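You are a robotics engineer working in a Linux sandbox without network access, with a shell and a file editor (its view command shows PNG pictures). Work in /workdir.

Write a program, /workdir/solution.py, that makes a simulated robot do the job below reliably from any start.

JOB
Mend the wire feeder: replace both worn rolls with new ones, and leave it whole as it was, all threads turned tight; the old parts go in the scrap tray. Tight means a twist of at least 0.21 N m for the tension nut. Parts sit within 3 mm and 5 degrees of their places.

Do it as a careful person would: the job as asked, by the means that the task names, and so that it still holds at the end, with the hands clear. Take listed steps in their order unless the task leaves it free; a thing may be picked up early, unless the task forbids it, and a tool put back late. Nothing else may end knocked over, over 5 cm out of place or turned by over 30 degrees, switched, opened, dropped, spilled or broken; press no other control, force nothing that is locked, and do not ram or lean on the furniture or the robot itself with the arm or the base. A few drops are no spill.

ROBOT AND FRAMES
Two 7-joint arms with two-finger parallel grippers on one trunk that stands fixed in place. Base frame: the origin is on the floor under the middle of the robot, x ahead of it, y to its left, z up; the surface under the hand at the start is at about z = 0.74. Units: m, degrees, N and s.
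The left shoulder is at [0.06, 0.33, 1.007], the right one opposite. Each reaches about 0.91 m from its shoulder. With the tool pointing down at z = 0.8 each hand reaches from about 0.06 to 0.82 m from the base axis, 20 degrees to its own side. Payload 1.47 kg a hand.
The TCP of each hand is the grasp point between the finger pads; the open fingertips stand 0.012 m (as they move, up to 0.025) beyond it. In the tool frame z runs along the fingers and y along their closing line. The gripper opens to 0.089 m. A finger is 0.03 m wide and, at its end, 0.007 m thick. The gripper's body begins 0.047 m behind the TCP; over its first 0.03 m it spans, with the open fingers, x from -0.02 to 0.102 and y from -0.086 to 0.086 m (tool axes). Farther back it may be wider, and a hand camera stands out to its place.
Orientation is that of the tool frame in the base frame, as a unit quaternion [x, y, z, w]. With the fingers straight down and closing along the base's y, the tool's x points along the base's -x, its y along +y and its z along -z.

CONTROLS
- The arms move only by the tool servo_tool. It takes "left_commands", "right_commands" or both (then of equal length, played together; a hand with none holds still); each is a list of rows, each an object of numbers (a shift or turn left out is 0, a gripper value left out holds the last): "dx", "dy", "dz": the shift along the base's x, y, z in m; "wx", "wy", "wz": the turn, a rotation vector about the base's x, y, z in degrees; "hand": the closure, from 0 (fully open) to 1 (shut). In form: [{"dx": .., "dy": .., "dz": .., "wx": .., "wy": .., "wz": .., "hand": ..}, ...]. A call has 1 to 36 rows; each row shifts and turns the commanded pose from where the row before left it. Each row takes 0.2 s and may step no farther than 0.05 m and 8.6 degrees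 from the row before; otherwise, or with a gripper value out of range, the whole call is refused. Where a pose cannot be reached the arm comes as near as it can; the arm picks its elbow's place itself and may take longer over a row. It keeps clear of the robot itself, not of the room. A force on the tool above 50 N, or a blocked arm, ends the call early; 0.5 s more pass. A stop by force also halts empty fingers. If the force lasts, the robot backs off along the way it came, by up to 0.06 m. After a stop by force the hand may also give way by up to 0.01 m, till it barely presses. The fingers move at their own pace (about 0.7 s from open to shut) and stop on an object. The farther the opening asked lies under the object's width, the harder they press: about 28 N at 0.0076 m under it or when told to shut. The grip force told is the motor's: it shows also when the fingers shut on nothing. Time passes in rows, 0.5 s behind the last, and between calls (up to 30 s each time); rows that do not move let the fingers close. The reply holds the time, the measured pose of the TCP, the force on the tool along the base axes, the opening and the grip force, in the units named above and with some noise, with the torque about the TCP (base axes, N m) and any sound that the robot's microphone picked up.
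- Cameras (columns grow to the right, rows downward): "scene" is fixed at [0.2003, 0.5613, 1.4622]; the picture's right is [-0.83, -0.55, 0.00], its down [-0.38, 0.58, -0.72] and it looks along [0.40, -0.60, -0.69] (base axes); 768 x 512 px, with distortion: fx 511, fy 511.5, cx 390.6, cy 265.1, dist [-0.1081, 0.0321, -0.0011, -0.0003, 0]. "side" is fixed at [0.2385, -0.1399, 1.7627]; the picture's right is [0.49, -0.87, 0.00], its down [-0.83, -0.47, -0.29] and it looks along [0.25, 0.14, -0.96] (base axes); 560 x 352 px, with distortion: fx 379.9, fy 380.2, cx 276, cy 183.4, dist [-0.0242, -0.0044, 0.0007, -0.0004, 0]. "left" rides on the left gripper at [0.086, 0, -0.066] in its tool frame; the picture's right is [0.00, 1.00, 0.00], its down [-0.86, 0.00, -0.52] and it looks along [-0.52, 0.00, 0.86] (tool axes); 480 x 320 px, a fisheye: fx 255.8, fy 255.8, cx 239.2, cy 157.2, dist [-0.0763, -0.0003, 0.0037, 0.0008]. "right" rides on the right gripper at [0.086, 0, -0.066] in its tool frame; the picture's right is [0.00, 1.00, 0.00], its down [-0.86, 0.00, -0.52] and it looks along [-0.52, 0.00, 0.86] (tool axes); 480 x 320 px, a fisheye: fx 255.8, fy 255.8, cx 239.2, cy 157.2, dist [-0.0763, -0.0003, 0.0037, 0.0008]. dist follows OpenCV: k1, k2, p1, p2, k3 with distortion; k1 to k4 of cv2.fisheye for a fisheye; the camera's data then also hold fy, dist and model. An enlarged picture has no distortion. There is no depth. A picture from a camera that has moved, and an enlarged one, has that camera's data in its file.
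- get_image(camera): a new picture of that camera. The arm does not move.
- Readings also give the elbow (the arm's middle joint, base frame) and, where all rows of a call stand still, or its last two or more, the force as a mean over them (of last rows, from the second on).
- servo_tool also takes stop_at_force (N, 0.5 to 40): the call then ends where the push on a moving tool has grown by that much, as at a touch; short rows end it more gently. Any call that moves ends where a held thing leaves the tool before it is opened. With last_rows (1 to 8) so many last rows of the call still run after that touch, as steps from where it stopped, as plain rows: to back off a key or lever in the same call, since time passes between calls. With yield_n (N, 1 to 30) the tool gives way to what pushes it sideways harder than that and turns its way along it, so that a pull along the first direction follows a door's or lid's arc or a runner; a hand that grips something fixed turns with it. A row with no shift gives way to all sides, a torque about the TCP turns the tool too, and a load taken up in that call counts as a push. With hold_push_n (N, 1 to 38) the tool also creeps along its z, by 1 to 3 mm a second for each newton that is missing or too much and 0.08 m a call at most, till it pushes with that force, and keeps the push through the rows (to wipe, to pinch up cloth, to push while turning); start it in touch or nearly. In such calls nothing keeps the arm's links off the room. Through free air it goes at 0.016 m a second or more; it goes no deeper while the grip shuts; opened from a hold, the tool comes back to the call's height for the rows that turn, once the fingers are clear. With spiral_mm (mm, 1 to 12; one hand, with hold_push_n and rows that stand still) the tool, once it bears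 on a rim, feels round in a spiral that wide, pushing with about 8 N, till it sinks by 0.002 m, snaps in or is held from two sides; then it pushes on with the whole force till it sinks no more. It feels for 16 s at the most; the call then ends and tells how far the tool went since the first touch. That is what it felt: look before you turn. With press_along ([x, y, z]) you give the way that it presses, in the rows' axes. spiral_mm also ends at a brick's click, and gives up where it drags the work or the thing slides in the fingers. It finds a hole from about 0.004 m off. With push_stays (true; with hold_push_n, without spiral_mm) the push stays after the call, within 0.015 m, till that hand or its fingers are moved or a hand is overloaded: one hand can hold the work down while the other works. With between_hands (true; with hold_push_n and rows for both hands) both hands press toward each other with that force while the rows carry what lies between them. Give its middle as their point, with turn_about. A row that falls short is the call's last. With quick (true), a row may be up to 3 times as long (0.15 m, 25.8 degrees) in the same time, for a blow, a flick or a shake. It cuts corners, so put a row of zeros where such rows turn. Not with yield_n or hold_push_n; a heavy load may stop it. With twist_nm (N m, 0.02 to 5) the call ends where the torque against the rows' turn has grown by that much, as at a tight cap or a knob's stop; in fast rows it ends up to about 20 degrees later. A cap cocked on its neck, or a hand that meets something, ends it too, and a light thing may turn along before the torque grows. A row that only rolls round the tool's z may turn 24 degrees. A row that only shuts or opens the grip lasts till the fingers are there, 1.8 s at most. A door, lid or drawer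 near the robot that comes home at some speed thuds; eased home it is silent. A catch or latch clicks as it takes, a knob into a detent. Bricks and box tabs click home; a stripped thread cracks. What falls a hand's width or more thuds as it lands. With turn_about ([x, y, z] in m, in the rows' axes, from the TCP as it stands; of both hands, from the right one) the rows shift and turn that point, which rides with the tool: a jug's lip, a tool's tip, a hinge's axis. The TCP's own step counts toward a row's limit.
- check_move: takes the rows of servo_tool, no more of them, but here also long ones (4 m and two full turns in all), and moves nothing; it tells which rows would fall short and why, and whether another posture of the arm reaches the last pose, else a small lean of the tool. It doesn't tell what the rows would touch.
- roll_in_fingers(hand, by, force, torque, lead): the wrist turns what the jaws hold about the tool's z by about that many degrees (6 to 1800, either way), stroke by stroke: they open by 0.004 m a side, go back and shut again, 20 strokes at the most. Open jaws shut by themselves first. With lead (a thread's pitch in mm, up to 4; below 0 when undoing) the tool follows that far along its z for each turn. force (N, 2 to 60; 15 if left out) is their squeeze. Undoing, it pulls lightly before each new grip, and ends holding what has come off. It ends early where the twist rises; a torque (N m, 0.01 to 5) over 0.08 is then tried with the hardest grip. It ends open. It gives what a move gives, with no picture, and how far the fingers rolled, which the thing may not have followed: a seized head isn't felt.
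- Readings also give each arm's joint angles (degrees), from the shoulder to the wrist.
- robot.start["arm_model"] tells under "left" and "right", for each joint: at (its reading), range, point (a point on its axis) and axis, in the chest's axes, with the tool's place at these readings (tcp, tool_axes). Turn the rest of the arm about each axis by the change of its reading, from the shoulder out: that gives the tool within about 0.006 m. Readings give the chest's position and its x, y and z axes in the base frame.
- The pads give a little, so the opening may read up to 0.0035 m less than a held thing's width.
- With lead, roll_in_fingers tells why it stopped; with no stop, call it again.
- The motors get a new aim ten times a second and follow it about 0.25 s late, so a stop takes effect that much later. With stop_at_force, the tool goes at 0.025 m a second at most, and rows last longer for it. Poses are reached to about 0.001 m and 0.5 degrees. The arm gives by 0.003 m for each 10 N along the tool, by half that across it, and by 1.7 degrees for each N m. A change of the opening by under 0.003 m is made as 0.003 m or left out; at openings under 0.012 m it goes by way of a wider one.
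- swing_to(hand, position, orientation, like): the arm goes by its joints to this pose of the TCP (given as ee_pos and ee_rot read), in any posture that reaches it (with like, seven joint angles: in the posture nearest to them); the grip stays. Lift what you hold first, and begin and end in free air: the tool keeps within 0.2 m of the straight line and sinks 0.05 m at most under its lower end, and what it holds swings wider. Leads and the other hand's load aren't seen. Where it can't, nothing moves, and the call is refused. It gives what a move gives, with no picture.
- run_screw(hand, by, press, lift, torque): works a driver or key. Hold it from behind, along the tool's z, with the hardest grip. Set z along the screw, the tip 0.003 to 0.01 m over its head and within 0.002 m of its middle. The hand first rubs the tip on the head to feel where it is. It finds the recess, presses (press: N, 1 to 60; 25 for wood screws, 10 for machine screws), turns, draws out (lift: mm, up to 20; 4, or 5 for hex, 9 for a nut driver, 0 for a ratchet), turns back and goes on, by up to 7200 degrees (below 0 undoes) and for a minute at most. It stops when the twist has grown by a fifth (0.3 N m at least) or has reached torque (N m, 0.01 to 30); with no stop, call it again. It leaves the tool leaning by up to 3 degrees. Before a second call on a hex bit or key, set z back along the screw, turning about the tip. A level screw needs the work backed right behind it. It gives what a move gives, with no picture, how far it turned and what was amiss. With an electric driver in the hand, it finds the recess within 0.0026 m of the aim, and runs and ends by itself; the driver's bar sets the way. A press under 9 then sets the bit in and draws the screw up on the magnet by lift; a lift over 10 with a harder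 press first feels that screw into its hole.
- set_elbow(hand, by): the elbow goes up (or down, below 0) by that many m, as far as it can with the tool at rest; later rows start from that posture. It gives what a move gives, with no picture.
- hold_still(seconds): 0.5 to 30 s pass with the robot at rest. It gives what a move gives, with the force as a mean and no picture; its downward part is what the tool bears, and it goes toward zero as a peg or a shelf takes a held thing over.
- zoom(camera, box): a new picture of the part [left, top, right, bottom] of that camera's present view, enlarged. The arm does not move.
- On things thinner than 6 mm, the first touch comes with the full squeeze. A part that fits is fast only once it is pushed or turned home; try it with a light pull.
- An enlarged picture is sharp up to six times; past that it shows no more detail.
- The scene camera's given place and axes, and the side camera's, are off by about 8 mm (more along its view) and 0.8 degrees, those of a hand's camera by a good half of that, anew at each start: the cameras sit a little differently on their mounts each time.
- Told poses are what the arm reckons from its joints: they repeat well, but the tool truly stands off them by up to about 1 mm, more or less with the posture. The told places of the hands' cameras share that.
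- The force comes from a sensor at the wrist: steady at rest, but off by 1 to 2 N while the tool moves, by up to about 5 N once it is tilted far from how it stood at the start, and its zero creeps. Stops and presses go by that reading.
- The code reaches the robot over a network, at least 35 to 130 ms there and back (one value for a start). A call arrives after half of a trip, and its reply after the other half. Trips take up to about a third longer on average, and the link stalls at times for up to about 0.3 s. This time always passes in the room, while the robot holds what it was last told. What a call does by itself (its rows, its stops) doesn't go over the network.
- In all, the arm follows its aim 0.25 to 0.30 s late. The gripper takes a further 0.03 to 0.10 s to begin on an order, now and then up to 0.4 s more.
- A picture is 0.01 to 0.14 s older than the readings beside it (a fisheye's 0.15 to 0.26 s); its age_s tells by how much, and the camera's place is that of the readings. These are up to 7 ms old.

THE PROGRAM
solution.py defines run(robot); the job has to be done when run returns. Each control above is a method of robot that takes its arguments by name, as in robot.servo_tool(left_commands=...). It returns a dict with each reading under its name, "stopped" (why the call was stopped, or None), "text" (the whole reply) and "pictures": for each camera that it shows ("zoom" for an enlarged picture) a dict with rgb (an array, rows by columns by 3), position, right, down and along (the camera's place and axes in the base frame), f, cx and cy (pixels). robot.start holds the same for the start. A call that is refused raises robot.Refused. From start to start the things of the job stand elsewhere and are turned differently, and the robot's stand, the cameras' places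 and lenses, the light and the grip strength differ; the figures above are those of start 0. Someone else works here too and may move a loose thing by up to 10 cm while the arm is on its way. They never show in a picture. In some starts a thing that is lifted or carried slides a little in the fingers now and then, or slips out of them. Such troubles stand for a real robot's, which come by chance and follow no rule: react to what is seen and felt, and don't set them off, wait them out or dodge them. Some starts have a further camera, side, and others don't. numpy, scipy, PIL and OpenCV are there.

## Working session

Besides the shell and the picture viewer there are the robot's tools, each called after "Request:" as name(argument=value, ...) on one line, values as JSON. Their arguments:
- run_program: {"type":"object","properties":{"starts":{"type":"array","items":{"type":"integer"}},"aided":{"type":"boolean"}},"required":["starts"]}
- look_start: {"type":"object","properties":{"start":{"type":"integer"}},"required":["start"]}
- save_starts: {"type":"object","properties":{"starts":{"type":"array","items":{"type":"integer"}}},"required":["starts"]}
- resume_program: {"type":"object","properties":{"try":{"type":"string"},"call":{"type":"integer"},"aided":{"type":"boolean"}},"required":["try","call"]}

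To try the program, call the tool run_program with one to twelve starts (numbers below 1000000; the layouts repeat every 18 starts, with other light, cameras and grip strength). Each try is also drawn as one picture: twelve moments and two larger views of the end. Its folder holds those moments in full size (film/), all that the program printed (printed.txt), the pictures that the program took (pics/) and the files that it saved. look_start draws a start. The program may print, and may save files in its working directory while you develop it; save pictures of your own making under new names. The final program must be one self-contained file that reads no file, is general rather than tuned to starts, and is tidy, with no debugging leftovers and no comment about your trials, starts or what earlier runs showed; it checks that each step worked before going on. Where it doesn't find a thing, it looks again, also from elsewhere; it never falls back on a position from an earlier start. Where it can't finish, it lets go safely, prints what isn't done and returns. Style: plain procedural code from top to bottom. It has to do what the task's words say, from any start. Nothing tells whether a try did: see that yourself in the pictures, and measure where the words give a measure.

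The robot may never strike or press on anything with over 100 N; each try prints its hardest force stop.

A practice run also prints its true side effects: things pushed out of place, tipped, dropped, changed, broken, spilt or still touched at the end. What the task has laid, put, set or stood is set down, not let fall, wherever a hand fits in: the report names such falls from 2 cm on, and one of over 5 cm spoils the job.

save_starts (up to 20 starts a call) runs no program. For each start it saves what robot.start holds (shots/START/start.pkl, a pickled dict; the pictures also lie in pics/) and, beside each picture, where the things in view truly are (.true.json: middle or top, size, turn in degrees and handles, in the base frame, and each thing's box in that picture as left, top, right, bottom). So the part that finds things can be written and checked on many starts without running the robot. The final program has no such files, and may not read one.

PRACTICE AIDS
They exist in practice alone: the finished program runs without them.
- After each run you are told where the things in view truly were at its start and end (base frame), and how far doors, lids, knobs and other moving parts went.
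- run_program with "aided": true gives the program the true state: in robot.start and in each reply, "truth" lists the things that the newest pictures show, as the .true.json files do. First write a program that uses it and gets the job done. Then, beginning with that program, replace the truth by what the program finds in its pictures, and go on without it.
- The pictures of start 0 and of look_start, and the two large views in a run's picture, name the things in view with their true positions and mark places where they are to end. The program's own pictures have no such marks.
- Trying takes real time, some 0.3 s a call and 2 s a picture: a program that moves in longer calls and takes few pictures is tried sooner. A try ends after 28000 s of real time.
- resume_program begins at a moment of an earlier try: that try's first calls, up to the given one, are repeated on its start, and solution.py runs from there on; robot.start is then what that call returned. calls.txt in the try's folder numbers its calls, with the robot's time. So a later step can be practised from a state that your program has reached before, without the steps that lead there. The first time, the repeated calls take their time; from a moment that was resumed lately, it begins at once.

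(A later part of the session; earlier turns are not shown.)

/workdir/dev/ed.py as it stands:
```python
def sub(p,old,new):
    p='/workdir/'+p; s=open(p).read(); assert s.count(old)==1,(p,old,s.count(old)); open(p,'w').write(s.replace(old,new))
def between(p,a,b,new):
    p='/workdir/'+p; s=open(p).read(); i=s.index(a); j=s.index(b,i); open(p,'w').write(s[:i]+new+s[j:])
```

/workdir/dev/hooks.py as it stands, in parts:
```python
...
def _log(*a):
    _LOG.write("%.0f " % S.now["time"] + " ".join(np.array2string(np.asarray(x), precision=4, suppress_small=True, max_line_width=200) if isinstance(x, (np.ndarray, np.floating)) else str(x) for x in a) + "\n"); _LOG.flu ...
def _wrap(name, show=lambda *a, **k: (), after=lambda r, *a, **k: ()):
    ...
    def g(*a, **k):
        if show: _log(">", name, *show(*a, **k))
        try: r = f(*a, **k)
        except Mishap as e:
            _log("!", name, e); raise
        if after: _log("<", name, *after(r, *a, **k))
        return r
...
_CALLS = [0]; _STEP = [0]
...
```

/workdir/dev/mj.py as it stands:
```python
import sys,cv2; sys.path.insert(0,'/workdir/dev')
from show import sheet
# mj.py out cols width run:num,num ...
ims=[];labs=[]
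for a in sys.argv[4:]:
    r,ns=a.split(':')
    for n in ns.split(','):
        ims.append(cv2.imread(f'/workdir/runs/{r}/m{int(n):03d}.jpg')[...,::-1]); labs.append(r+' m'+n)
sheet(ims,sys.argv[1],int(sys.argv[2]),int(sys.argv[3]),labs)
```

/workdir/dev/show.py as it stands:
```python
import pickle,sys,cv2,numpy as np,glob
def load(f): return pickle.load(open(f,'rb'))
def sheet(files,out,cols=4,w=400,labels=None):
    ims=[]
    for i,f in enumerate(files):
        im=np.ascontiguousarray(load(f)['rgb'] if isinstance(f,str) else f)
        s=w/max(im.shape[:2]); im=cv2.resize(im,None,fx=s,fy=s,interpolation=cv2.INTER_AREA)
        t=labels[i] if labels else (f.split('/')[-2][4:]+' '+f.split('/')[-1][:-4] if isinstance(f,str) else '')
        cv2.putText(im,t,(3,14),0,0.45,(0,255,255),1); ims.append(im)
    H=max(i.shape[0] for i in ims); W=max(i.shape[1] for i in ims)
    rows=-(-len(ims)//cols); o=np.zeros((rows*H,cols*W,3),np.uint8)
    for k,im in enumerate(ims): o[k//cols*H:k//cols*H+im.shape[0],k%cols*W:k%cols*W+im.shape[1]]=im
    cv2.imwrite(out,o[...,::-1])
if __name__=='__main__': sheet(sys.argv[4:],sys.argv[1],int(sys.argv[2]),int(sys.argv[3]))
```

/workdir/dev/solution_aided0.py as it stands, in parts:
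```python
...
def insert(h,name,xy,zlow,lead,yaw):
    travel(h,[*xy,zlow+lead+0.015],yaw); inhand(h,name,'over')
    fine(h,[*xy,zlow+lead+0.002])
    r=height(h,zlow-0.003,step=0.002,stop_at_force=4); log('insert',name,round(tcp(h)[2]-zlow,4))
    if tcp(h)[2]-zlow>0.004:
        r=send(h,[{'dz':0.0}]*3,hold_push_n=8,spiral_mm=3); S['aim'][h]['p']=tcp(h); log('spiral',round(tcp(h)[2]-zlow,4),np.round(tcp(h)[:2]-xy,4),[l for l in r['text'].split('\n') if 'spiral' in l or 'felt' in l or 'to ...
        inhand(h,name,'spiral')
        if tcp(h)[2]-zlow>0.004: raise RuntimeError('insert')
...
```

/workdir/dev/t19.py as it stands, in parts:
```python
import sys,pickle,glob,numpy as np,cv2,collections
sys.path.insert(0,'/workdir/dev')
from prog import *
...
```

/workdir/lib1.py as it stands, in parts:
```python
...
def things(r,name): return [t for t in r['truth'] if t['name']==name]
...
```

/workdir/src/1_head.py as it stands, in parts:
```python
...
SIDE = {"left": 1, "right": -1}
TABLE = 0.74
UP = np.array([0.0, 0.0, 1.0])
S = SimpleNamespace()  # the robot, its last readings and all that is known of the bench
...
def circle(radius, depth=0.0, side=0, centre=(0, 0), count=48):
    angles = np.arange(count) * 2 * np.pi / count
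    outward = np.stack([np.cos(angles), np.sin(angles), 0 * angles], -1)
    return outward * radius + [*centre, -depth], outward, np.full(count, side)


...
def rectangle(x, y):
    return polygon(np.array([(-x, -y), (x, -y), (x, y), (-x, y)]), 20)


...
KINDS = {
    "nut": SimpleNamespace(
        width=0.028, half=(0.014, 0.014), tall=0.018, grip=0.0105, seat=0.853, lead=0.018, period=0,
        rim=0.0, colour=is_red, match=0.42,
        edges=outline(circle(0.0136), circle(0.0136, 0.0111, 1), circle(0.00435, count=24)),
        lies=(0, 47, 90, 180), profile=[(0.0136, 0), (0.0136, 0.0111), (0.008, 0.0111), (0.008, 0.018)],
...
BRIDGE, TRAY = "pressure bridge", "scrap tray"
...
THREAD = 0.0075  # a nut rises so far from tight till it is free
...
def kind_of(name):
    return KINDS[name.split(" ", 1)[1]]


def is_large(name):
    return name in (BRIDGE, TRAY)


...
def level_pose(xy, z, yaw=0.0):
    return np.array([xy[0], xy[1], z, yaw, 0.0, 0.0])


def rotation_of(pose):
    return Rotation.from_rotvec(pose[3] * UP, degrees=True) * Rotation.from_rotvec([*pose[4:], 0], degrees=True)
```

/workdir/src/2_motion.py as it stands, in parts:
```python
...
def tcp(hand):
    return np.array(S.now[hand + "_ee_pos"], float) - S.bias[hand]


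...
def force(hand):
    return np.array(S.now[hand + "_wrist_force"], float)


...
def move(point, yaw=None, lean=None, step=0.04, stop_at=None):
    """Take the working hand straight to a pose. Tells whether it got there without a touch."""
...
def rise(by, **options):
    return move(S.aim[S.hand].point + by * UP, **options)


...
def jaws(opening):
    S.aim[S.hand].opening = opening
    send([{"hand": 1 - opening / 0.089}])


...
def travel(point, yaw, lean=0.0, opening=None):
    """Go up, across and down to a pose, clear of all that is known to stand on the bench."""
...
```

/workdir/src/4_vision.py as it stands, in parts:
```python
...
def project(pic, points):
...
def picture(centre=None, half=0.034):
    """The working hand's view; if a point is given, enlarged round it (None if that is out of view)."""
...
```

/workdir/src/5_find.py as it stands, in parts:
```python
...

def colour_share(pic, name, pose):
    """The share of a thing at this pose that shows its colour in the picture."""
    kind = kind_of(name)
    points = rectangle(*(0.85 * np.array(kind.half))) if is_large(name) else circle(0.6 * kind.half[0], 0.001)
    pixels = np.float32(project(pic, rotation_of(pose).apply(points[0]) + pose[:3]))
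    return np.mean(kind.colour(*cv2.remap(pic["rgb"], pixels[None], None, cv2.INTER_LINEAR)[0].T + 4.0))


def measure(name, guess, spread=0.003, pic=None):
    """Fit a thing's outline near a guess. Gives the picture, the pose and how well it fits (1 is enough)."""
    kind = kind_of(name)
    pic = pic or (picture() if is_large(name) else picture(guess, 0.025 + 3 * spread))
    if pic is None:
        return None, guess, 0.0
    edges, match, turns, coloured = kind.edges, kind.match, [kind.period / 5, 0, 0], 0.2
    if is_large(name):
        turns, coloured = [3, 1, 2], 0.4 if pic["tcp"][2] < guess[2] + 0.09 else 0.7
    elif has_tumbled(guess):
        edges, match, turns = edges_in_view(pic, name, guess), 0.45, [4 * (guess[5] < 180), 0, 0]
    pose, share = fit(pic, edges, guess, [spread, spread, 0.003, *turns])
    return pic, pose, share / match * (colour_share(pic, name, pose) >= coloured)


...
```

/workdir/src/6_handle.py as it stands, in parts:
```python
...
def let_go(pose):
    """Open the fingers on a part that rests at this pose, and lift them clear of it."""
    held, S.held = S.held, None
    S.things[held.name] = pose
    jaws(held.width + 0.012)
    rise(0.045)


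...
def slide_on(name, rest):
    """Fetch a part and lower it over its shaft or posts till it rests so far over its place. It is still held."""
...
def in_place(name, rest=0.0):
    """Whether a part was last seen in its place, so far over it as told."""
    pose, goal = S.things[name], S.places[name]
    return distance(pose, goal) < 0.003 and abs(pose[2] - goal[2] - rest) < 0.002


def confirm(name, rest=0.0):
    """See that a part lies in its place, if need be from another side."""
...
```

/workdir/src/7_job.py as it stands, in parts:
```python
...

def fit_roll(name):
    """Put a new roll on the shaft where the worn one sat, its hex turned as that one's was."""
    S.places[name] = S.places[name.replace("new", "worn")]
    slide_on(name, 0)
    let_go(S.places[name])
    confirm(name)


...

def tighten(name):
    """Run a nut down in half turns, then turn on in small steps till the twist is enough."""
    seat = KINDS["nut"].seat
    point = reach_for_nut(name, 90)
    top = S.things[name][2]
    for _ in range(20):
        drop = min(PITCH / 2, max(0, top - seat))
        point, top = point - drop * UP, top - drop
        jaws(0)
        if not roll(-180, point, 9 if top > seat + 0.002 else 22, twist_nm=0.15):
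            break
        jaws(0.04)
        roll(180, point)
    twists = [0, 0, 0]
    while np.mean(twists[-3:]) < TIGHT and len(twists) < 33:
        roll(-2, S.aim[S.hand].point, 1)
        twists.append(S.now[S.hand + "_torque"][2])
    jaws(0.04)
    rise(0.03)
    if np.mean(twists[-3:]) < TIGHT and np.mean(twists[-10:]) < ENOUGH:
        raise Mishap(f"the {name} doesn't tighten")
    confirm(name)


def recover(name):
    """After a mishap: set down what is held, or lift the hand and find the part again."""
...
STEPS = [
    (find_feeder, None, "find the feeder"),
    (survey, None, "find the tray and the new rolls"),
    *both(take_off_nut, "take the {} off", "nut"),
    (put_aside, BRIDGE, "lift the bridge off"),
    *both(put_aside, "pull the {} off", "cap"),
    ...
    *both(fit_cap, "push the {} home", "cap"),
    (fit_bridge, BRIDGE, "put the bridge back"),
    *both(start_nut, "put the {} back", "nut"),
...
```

View /tmp/a.png

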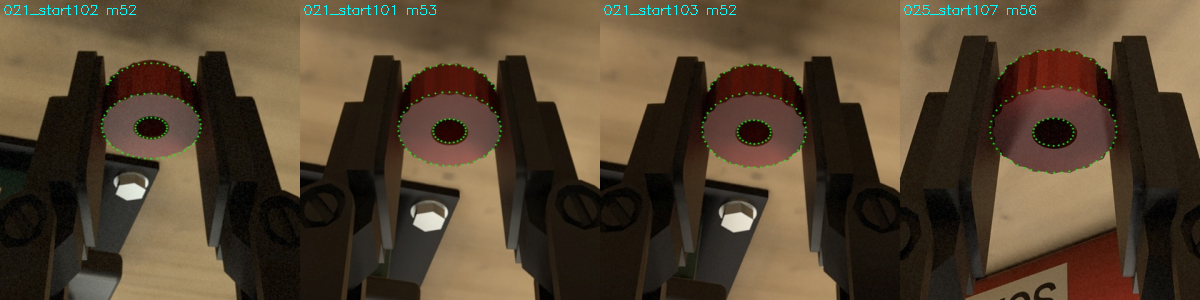

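```bash
cd /workdir && cat > /tmp/e2.py <<'E'
import sys; sys.path.insert(0,'/workdir/dev')
from ed import *
H,M,R,V,F,D,J=['src/'+f for f in ('1_head.py','2_motion.py','3_room.py','4_vision.py','5_find.py','6_handle.py','7_job.py')]
between(F,'def colour_share','def measure','''def colour_share(pic, name, pose):
    """The share of a thing at this pose that shows its colour in the picture."""
    kind = kind_of(name)
    if is_large(name):
        points = rectangle(*(0.85 * np.array(kind.half)))[0]
    else:
        points = np.vstack([circle(0.6 * kind.half[0], depth)[0] for depth in (0.001, 0.6 * kind.tall)])
    pixels = np.float32(project(pic, rotation_of(pose).apply(points) + pose[:3]))
    return np.mean(kind.colour(*cv2.remap(pic["rgb"], pixels[None], None, cv2.INTER_LINEAR)[0].T + 4.0))


''')
sub(F,'[kind.period / 5, 0, 0], 0.2','[kind.period / 5, 0, 0], 0.15')
between(J,'def fit_roll','def tighten','''def put_on(name, rest=0.0):
    """Put a part on its shaft or posts, where it comes to rest so far over its place."""
    if not in_place(name, rest):
        slide_on(name, rest)
        let_go(S.places[name] + [0, 0, rest, 0, 0, 0])
        confirm(name, rest)


def fit_roll(name):
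    """Put a new roll on the shaft where the worn one sat, its hex turned as that one's was."""
    S.places[name] = S.places[name.replace("new", "worn")]
    put_on(name)


def fit_cap(name):
    """Put a cap on its shaft and push till it snaps home."""
    S.places[name] = level_pose(S.places[name.replace("cap", "worn roll")], KINDS["cap"].seat)
    if not in_place(name):
        S.snapped = False
        slide_on(name, 0.002)
        for _ in range(12):
            if S.snapped or force(S.hand)[2] > 24:
                break
            rise(-0.001)
        move(tcp(S.hand))
        let_go(S.places[name])
    if not S.snapped:
        above = S.places[name][:3] + 0.05 * UP
        travel(above, 90 * SIDE[S.hand], opening=0)
        move(above - 0.035 * UP, step=0.002, stop_at=25)
        move(above)
        jaws(0.03)
    confirm(name)


def start_nut(name):
    """Set a nut on the plain tip of its post."""
    put_on(name, THREAD)


''')
sub(J,'(fit_bridge, BRIDGE,','(put_on, BRIDGE,')
E
python /tmp/e2.py && ./build.sh && python dev/t19.py | sed 's/np.float64//g' | cut -c1-200
cat > dev/x_up.py <<'E'

def x_up(name):
    for name, xy in _TODO:
        S.things[name] = level_pose(xy, TABLE + kind_of(name).tall)
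    for name, xy in _TODO:
        S.places.setdefault(name, S.feeder)
        _log("=== UP", name)
        for attempt in range(3):
            try:
                recover(name); break
            except Mishap as e: _log("fail", e)
        _log("=== DONE", name, S.things.get(name), _CALLS[0])
_wrap("choose_righting", None, lambda r, n: (r, S.things[n]))
_wrap("identify", None, lambda r, n, g: (r, g[:2]))
S.first_view = -55
STEPS[9] = (x_up, "x", "")
E
./build.sh dev 028_start118 1343 1 && cat dev/x_up.py >> solution.py && echo '_TODO = [("right nut",(0.33,-0.1)),("left cap",(0.37,0.13)),("right cap",(0.3,0.05)),("left new roll",(0.38,-0.27)),("left nut",(0.45,-0.08))]' >> solution.py
```

```text
1348 solution.py
new roll 263 [0.6  0.64 0.75] [((0.44), 1.41, 'start120:091'), ((0.57), 1.22, 'start120:056'), ((0.59), 1.43, 'start106:078'), ((0.6), 1.42, 'start106:080'), ((0.6), 1.42, 'start119:079'), ((0.6), 1.4
nut 860 [0.92 0.92 0.94] [((0.27), 1.18, 'start102:052'), ((0.43), 1.41, 'start101:053'), ((0.73), 1.54, 'start121:100'), ((0.75), 1.36, 'start103:052'), ((0.84), 1.15, 'start107:056'), ((0.91), 1.48,
cap 342 [0.5  0.85 1.  ] [((0.0), 1.0, 'start117:097'), ((0.0), 1.03, 'start117:099'), ((0.0), 1.07, 'start117:094'), ((0.48), 1.42, 'start120:073'), ((0.53), 1.69, 'start103:062'), ((0.6), 1.53, 'sta
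worn roll 240 [0.56 0.79 0.99] [((0.53), 1.25, 'start118:068'), ((0.54), 1.16, 'start108:065'), ((0.56), 1.2, 'start121:067'), ((0.56), 1.25, 'start104:067'), ((0.56), 1.34, 'start112:067'), ((0.57), 
1428 solution.py
```

Request:
resume_program(try="028_start118", call=1343)

```text
start 118: the program ran to its end; ended at 2180 s after 282 calls; force stops 0; side effects: wf roll0 was dropped, not set down; wf roll1 was dropped, not set down; picture: runs/030_start118/film.png
truly, at the start (base frame, m): new roll middle [0.673, 0.035, 0.747], turned 159.0 degrees; new roll middle [0.576, 0.318, 0.747], turned -159.0 degrees; pressure bridge middle [0.581, 0.1, 0.821], turned -90.0 degrees; roll cap middle [0.565, 0.14, 0.817], turned -90.0 degrees; roll cap middle [0.565, 0.06, 0.817], turned -90.0 degrees; tension nut middle [0.557, 0.192, 0.844], turned -90.0 degrees; tension nut middle [0.557, 0.008, 0.844], turned -90.0 degrees; worn roll middle [0.565, 0.14, 0.801], turned -90.0 degrees; worn roll middle [0.565, 0.06, 0.801], turned -90.0 degrees; scrap top [0.552, -0.16, 0.744], turned -57.0 degrees; scrap tray middle [0.552, -0.16, 0.757], turned -57.0 degrees
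truly, at the end (base frame, m): new roll middle [0.38, -0.303, 0.76], turned -89.0 degrees; new roll middle [0.462, 0.248, 0.747], turned 148.0 degrees; pressure bridge middle [0.38, 0.46, 0.775], turned -90.0 degrees; roll cap middle [0.392, 0.125, 0.748], turned 14.0 degrees; roll cap middle [0.399, 0.04, 0.748], turned 8.0 degrees; tension nut middle [0.48, -0.091, 0.754], turned 94.0 degrees; tension nut middle [0.398, -0.139, 0.749], turned -15.0 degrees; worn roll middle [0.536, -0.137, 0.751], turned -57.0 degrees; worn roll middle [0.566, -0.185, 0.751], turned -58.0 degrees; scrap top [0.552, -0.16, 0.744], turned -57.0 degrees; scrap tray middle [0.552, -0.16, 0.757], turned -57.0 degrees
```

```bash
cd /workdir && cut -c1-175 runs/030_start118/log.txt | sed 's/  */ /g' | head -150
```

```text
1777 > persist ===== x_up x call 1343
1777 === UP right nut
1777 > recover right nut
1777 > search right nut
1790 m001 right nut q1.77 [ 0.3307 -0.1303 0.7404 0. 0. 180. ] d [-0.1 0. 0.2 0. 0. 0. ]
1790 < identify True [ 0.327 -0.13 ]
1790 < search True [ 0.3308 -0.1303 0.74 0. 0. 180. ]
1790 < choose_righting ('right', 30, 75, -45) [ 0.3308 -0.1303 0.74 0. 0. 180. ]
1790 > take right nut right 30 75
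1812 m002 right nut q1.32 [ 0.3312 -0.1294 0.7398 0. 0. 180. ] d [ 0.3 0.9 -0.2 0. 0. 0. ]
1816 m003 right nut q1.27 [ 0.3314 -0.1288 0.7401 0. 0. 180. ] d [0.3 0.9 0.1 0. 0. 0. ]
1820 < take True [0.0138 0. 0.0282] 0.0276
1824 drift [66.9, -4.7, -32.9, 153.3, -19.4, 29.8, 88.3] [ 0.36 -0.1385 0.8031]
1830 drift [101.4, -35.0, -90.5, 160.7, -151.6, 26.8, 116.7] [ 0.3886 -0.1478 0.8032]
1830 refused swing_to it found no way there; nothing moved [0.38850202911178466, -0.1475868948578343, 0.803]
1832 m004 right nut q0.43 [ 0.4023 -0.1411 0.7858 -225.0119 0. 0. ] d [ 2.4 -0.3 2.7 0. 0. 0. ]
1832 < check_grip [0. 0. 0.02] 75 0.0276
1836 call 1385 stopped in row 8 (right hand): the force on the tool changed [] [ 0.3879 -0.148 0.7683] [-0.9 0.5 0.2]
1836 > let_go right nut [ 0.4001 -0.1409 0.758 -225.0119 0. 0. ] tcp [ 0.3879 -0.148 0.7683] held at [ 0.4001 -0.1409 0.7541 -225.0119 0. 
1838 > search right nut
1842 drift [137.6, -9.4, -117.3, 122.6, -163.6, -41.8, 110.5] [ 0.3846 -0.1299 0.9113]
1848 drift [58.7, -18.2, -21.7, 128.6, -7.3, 68.7, -84.5] [ 0.3798 -0.1115 0.9999]
1850 m005 right nut q1.37 [ 0.4152 -0.1399 0.753 28.8198 0. 90. ] d [ 0.2 -0.2 -0.5 -0.3 0. 0. ]
1850 < identify True [ 0.4076 -0.1439]
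1850 < search True [ 0.415 -0.1397 0.7536 28.8198 0. 90. ]
1850 < choose_righting ('left', -45, 0, 30) [ 0.415 -0.1397 0.7536 28.8198 0. 90. ]
1850 > take right nut left -45 0
1856 drift [1.7, -42.0, -26.9, 138.0, -17.9, 81.4, -86.2] [ 0.3005 -0.5001 1.0297]
1874 m006 right nut q1.21 [ 0.4149 -0.1399 0.7509 28.2672 0. 90. ] d [-0.1 -0.2 -2.7 -0.6 0. 0. ]
1878 m007 right nut q1.14 [ 0.4143 -0.1393 0.7522 28.1728 0. 90. ] d [-0.5 0.7 -1.4 -0.1 0. 0. ]
1883 < take True [-0.0073 -0. 0.016 ] 0.0281
1891 m008 right nut q0.46 [ 0.4002 -0.1401 0.7902 -15.0821 0. 0. ] d [-0.2 -0. 7.5 0. 0. 0. ]
1891 < check_grip [0. 0. 0.02] 0 0.0281
1895 call 1423 stopped in row 8 (left hand): the force on the tool changed [] [ 0.3906 -0.1374 0.7692] [ 1.7 1.6 -0.2]
1895 > let_go right nut [ 0.4003 -0.14 0.758 -15.0821 0. 0. ] tcp [ 0.3906 -0.1374 0.7692] held at [ 0.4003 -0.14 0.7519 -15.0821 0. 0. ]
1897 > search right nut
1900 drift [73.8, -34.9, -33.3, 149.2, -36.5, 66.5, -70.5] [0.3449 0.1811 0.9349]
1905 drift [-5.0, -40.2, -22.3, 138.3, -14.4, 80.3, -89.8] [0.3004 0.4991 1.0297]
1910 drift [-21.8, -17.4, 48.8, 122.6, 13.7, 69.9, -49.2] [ 0.4121 -0.1066 1.0011]
1913 m009 right nut q2.33 [ 0.3971 -0.1385 0.7579 0. 0. 0. ] d [ 0. -0. -0.1 0. 0. 0. ]
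1913 < identify True [ 0.3958 -0.1385]
1913 < search True [ 0.3971 -0.1385 0.758 0. 0. 0. ]
1913 === DONE right nut [ 0.3971 -0.1385 0.758 0. 0. 0. ] 1435
1913 === UP left cap
1913 > recover left cap
1913 > search left cap
1919 drift [14.8, -47.7, -34.9, 137.4, -25.3, 85.0, -77.9] [ 0.3006 -0.4994 1.0298]
1926 drift [-37.1, -30.1, 57.6, 125.1, 26.4, 73.9, -6.2] [0.4032 0.1205 1. ]
1929 m010 left cap q1.70 [ 0.3542 0.1065 0.7389 0. 0. 180. ] d [-0.4 0. -0.8 0. 0. 0. ]
1929 < identify True [0.3535 0.1075]
1929 < search True [ 0.3547 0.1064 0.74 0. 0. 180. ]
1929 < choose_righting ('left', 30, 285, -45) [ 0.3547 0.1064 0.74 0. 0. 180. ]
1929 > take left cap left 30 285
1940 m011 left cap q2.10 [ 0.3553 0.105 0.7393 0. 0. 180. ] d [ 0.7 -1.5 -0.7 0. 0. 0. ]
1944 m012 left cap q1.53 [ 0.3552 0.1055 0.74 0. 0. 180. ] d [ 0.1 -0.4 0. 0. 0. 0. ]
1948 < take True [0.0077 0. 0.034 ] 0.026
1952 drift [84.9, -1.3, -49.0, 150.0, -16.7, 29.5, 87.8] [0.3703 0.1212 0.8021]
1957 drift [56.6, -2.1, -25.3, 155.2, -175.2, 18.3, 176.0] [0.3889 0.1271 0.8019]
1957 refused swing_to it found no way there; nothing moved [0.3881063246055709, 0.12676207785293764, 0.802]
1959 m013 left cap q0.00 [ 0.4008 0.12 0.7823 -134.7299 0. 0. ] d [0. 0. 0. 0. 0. 0.]
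1959 < check_grip [0. 0. 0.02] 285 0.026
1964 call 1467 stopped in row 7 (left hand): the force on the tool changed [] [0.3883 0.1274 0.7683] [ 1.7 1.8 -0.5]
1964 > let_go left cap [ 0.4006 0.1203 0.757 -134.8633 0. 0. ] tcp [0.3883 0.1274 0.7683] held at [ 0.4006 0.1203 0.7542 -134.8633 0. 0
1966 > search left cap
1970 drift [102.8, -32.7, -63.0, 122.7, -29.8, 75.4, 91.9] [0.428 0.1422 1.0003]
1974 m014 left cap q1.65 [ 0.3082 0.0722 0.7448 49.7432 0. 108. ] d [-1.2 -1. -2.2 -0.2 0. 0. ]
1974 < identify True [0.3031 0.0663]
1974 < search True [ 0.31 0.0735 0.7479 49.7432 0. 108. ]
1974 ! choose_righting there is no room to grip the tumbled left cap
1974 ! recover there is no room to grip the tumbled left cap
1974 fail there is no room to grip the tumbled left cap
1974 > recover left cap
1974 > search left cap
1977 drift [9.1, -32.7, 27.3, 138.0, 14.8, 72.1, 123.1] [0.3063 0.1089 0.9995]
1980 m015 left cap q1.98 [ 0.414 0.1148 0.7449 325.29 0. 108. ] d [ 0.8 -0.7 -2.5 -0.2 0. 0. ]
1980 < identify True [0.403 0.123]
1980 < search True [ 0.4129 0.1156 0.7479 325.29 0. 108. ]
1980 < choose_righting ('left', 30, 180, -45) [ 0.4129 0.1156 0.7479 325.29 0. 108. ]
1980 > take left cap left 30 180
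1992 m016 left cap q1.63 [ 0.412 0.1169 0.7467 325.2801 0. 108. ] d [-0.9 1.4 -1.2 -0. 0. 0. ]
1996 m017 left cap q1.48 [ 0.413 0.1161 0.7485 325.3533 0. 108. ] d [-0.2 0. 0.5 0.1 0. 0. ]
2005 < take True [ 0.0175 -0. 0.0168] 0.0252
2013 m018 left cap q0.00 [ 0.3998 0.1197 0.7823 -29.9929 0. 0. ] d [0. 0. 0. 0. 0. 0.]
2013 < check_grip [0. 0. 0.02] 180 0.0252
2017 call 1508 stopped in row 7 (left hand): the force on the tool changed [] [0.3876 0.1272 0.7684] [ 1.7 1.8 -0.3]
2017 > let_go left cap [ 0.3999 0.1201 0.757 -29.9929 0. 0. ] tcp [0.3876 0.1272 0.7684] held at [ 0.3999 0.1201 0.7543 -29.9929 0. 0. ]
2019 > search left cap
2028 drift [88.1, -25.0, -58.7, 134.7, -7.7, 63.9, -103.3] [0.3748 0.134 0.9381]
2034 m019 left cap q1.64 [0.3933 0.1241 0.7563 0. 0. 0. ] d [ 0.2 -0. -0.5 0. 0. 0. ]
2034 < identify True [0.3909 0.1246]
2034 < search True [0.3931 0.1241 0.757 0. 0. 0. ]
2034 === DONE left cap [0.3931 0.1241 0.757 0. 0. 0. ] 1520
2034 === UP right cap
2034 > recover right cap
2034 > search right cap
2039 m020 right cap q1.94 [ 0.3137 0.0745 0.7448 49.6911 0. 108. ] d [ 1.1 0.4 -2.4 -1. 0. 0. ]
2039 < identify True [0.3045 0.065 ]
2039 < search True [ 0.3125 0.0738 0.7479 49.6911 0. 108. ]
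2039 < choose_righting ('left', -45, 0, 30) [ 0.3125 0.0738 0.7479 49.6911 0. 108. ]
2039 > take right cap left -45 0
2044 drift [47.8, 8.2, -24.5, 142.1, 54.6, 61.9, -147.8] [0.3099 0.0711 0.8151]
2047 m021 right cap q1.78 [ 0.3118 0.0747 0.7468 49.3993 0. 108. ] d [-0.7 0.9 -1.1 -0.3 0. 0. ]
2052 m022 right cap q1.50 [ 0.3117 0.0746 0.7471 49.6017 0. 108. ] d [-0. 0. -0.8 0.2 0. 0. ]
2059 < take True [-0.0187 -0. 0.013 ] 0.0255
2063 drift [21.4, 7.2, 22.1, 144.3, -75.5, 23.1, -67.4] [0.3905 0.0402 0.8015]
2067 m023 right cap q0.00 [ 0.4004 0.0398 0.7779 -0.2215 0. 0. ] d [-0. 0.4 -4.1 0. 0. 0. ]
2067 < check_grip [0. 0. 0.02] 0 0.0255
2071 call 1549 stopped in row 8 (left hand): the force on the tool changed [] [0.3898 0.04 0.7693] [ 1.6 1.4 -0.4]
2071 > let_go right cap [ 0.3998 0.04 0.757 -0.1107 0. 0. ] tcp [0.3898 0.04 0.7693] held at [ 0.3998 0.04 0.752 -0.1107 0. 0. ]
2073 > search right cap
2077 drift [79.5, 1.1, -30.6, 127.3, -18.4, 52.9, -79.6] [0.3927 0.0228 0.9062]
2081 drift [75.7, -2.2, -30.8, 113.6, -1.3, 68.3, -54.9] [0.3931 0.0048 1.0001]
2084 m024 right cap q1.65 [0.3992 0.0413 0.7571 0. 0. 0. ] d [ 0. -0. 0. 0. 0. 0.]
2084 < identify True [0.3998 0.037 ]
2084 < search True [0.3992 0.0413 0.757 0. 0. 0. ]
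2084 === DONE right cap [0.3992 0.0413 0.757 0. 0. 0. ] 1559
2084 === UP left new roll
2084 > recover left new roll
2084 > search left new roll
2089 drift [22.1, -51.8, -38.8, 136.9, -29.6, 88.2, -73.4] [0.2999 0.4999 1.0298]
2093 drift [-17.3, -26.4, 26.9, 134.0, 12.0, 70.3, -41.8] [ 0.4052 -0.2438 0.9995]
2095 m025 left new roll q1.38 [ 0.372 -0.3024 0.7579 180.083 0. 90. ] d [-0.4 -0.4 -1.2 0.1 0. 0. ]
2095 < identify True [ 0.374 -0.3045]
2095 < search True [ 0.3727 -0.3016 0.76 180.083 0. 90. ]
2095 < choose_righting ('right', -45, 0, 30) [ 0.3727 -0.3016 0.76 180.083 0. 90. ]
2095 > take left new roll right -45 0
2102 drift [46.3, -42.7, -69.3, 176.9, -143.8, 28.8, 108.0] [ 0.3656 -0.3013 0.8193]
2102 refused swing_to it found no way there; nothing moved [0.3659216058437604, -0.3018637254145442, 0.819142135623731]
2104 m026 left new roll q0.87 [ 0.3732 -0.3032 0.7549 180.8135 0. 90. ] d [ 0.5 -1.5 -5.1 0.7 0. 0. ]
2104 ! take the left new roll isn't where it was
2104 ! recover the left new roll isn't where it was
2104 fail the left new roll isn't where it was
2104 > recover left new roll
2108 > search left new roll
2111 drift [50.8, -33.4, -38.9, 134.6, -20.8, 73.6, 32.8] [ 0.4066 -0.3072 0.9998]
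2114 m027 left new roll q1.68 [ 0.3731 -0.302 0.7603 180.4767 0. 90. ] d [ 0.1 -0. 0.4 -0. 0. 0. ]
2114 < identify True [ 0.3727 -0.3001]
2114 < search True [ 0.373 -0.302 0.76 180.4767 0. 90. ]
2114 < choose_righting ('right', -45, 0, 30) [ 0.373 -0.302 0.76 180.4767 0. 90. ]
2114 > take left new roll right -45 0
2121 drift [40.5, -33.7, -56.0, 174.7, -147.3, 22.6, 122.6] [ 0.3652 -0.3023 0.8192]
2121 refused swing_to it found no way there; nothing moved [0.36619187437019624, -0.3022384567590551, 0.819142135623731]
2122 m028 left new roll q0.58 [ 0.3735 -0.3004 0.7603 180.0247 0. 90. ] d [ 0.6 1.5 0.3 -0.5 0. 0. ]
2122 ! take the left new roll isn't where it was
2122 ! recover the left new roll isn't where it was
2122 fail the left new roll isn't where it was
2122 > recover left new roll
2126 > search left new roll
2132 m029 left new roll q1.20 [ 0.3867 -0.3016 0.7587 0.8147 0. 90. ] d [-0.1 0.3 -0.8 -0. 0. 0. ]
2132 < identify True [ 0.3775 -0.2975]
```

```bash
cd /workdir && cut -c1-175 runs/030_start118/log.txt | sed 's/  */ /g' | tail -n +151 | grep -v drift; python dev/mj.py /tmp/a.png 4 340 030_start118:2,3,6,7,21,22,26,28
```

```text
2132 < search True [ 0.3869 -0.302 0.76 0.8147 0. 90. ]
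2132 < choose_righting ('right', 30, 180, -45) [ 0.3869 -0.302 0.76 0.8147 0. 90. ]
2132 > take left new roll right 30 180
2141 m030 left new roll q0.00 [ 0.3868 -0.3024 0.7604 0.5578 0. 90. ] d [-0.1 -0.4 0.4 -0.3 0. 0. ]
2141 ! take the left new roll isn't where it was
2141 ! recover the left new roll isn't where it was
2141 fail the left new roll isn't where it was
2141 === DONE left new roll [ 0.3869 -0.302 0.76 0.8147 0. 90. ] 1597
2141 === UP left nut
2141 > recover left nut
2146 > search left nut
2155 m031 left nut q1.16 [ 0.4884 -0.0902 0.7537 3.5716 0. 90. ] d [-0.1 -0.1 0.2 0. 0. 0. ]
2155 < identify True [ 0.4815 -0.089 ]
2155 < search True [ 0.4885 -0.0902 0.7536 3.5716 0. 90. ]
2155 ! choose_righting there is no room to grip the tumbled left nut
2155 ! recover there is no room to grip the tumbled left nut
2155 fail there is no room to grip the tumbled left nut
2155 > recover left nut
2155 > search left nut
2174 m032 left nut q1.16 [ 0.4883 -0.0905 0.7536 4.3963 0. 90. ] d [-0. 0.1 0.1 0.2 0. 0. ]
2174 < identify True [ 0.481 -0.0902]
2174 < search True [ 0.4883 -0.0905 0.7536 4.3963 0. 90. ]
2174 ! choose_righting there is no room to grip the tumbled left nut
2174 ! recover there is no room to grip the tumbled left nut
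2174 fail there is no room to grip the tumbled left nut
2174 > recover left nut
2174 > search left nut
2180 m033 left nut q1.09 [ 0.4883 -0.0907 0.7525 3.6101 0. 90. ] d [ 0.3 -0.7 -0.9 -1.1 0. 0. ]
2180 < identify True [ 0.4793 -0.0905]
2180 < search True [ 0.488 -0.0904 0.7536 3.6101 0. 90. ]
2180 ! choose_righting there is no room to grip the tumbled left nut
2180 ! recover there is no room to grip the tumbled left nut
2180 fail there is no room to grip the tumbled left nut
2180 === DONE left nut [ 0.488 -0.0904 0.7536 3.6101 0. 90. ] 1625
2180 END cpu 38 calls 1625 bias {'left': array([0., 0., 0.]), 'right': array([ 0.00036499, -0.00020684, 0. ])}
```

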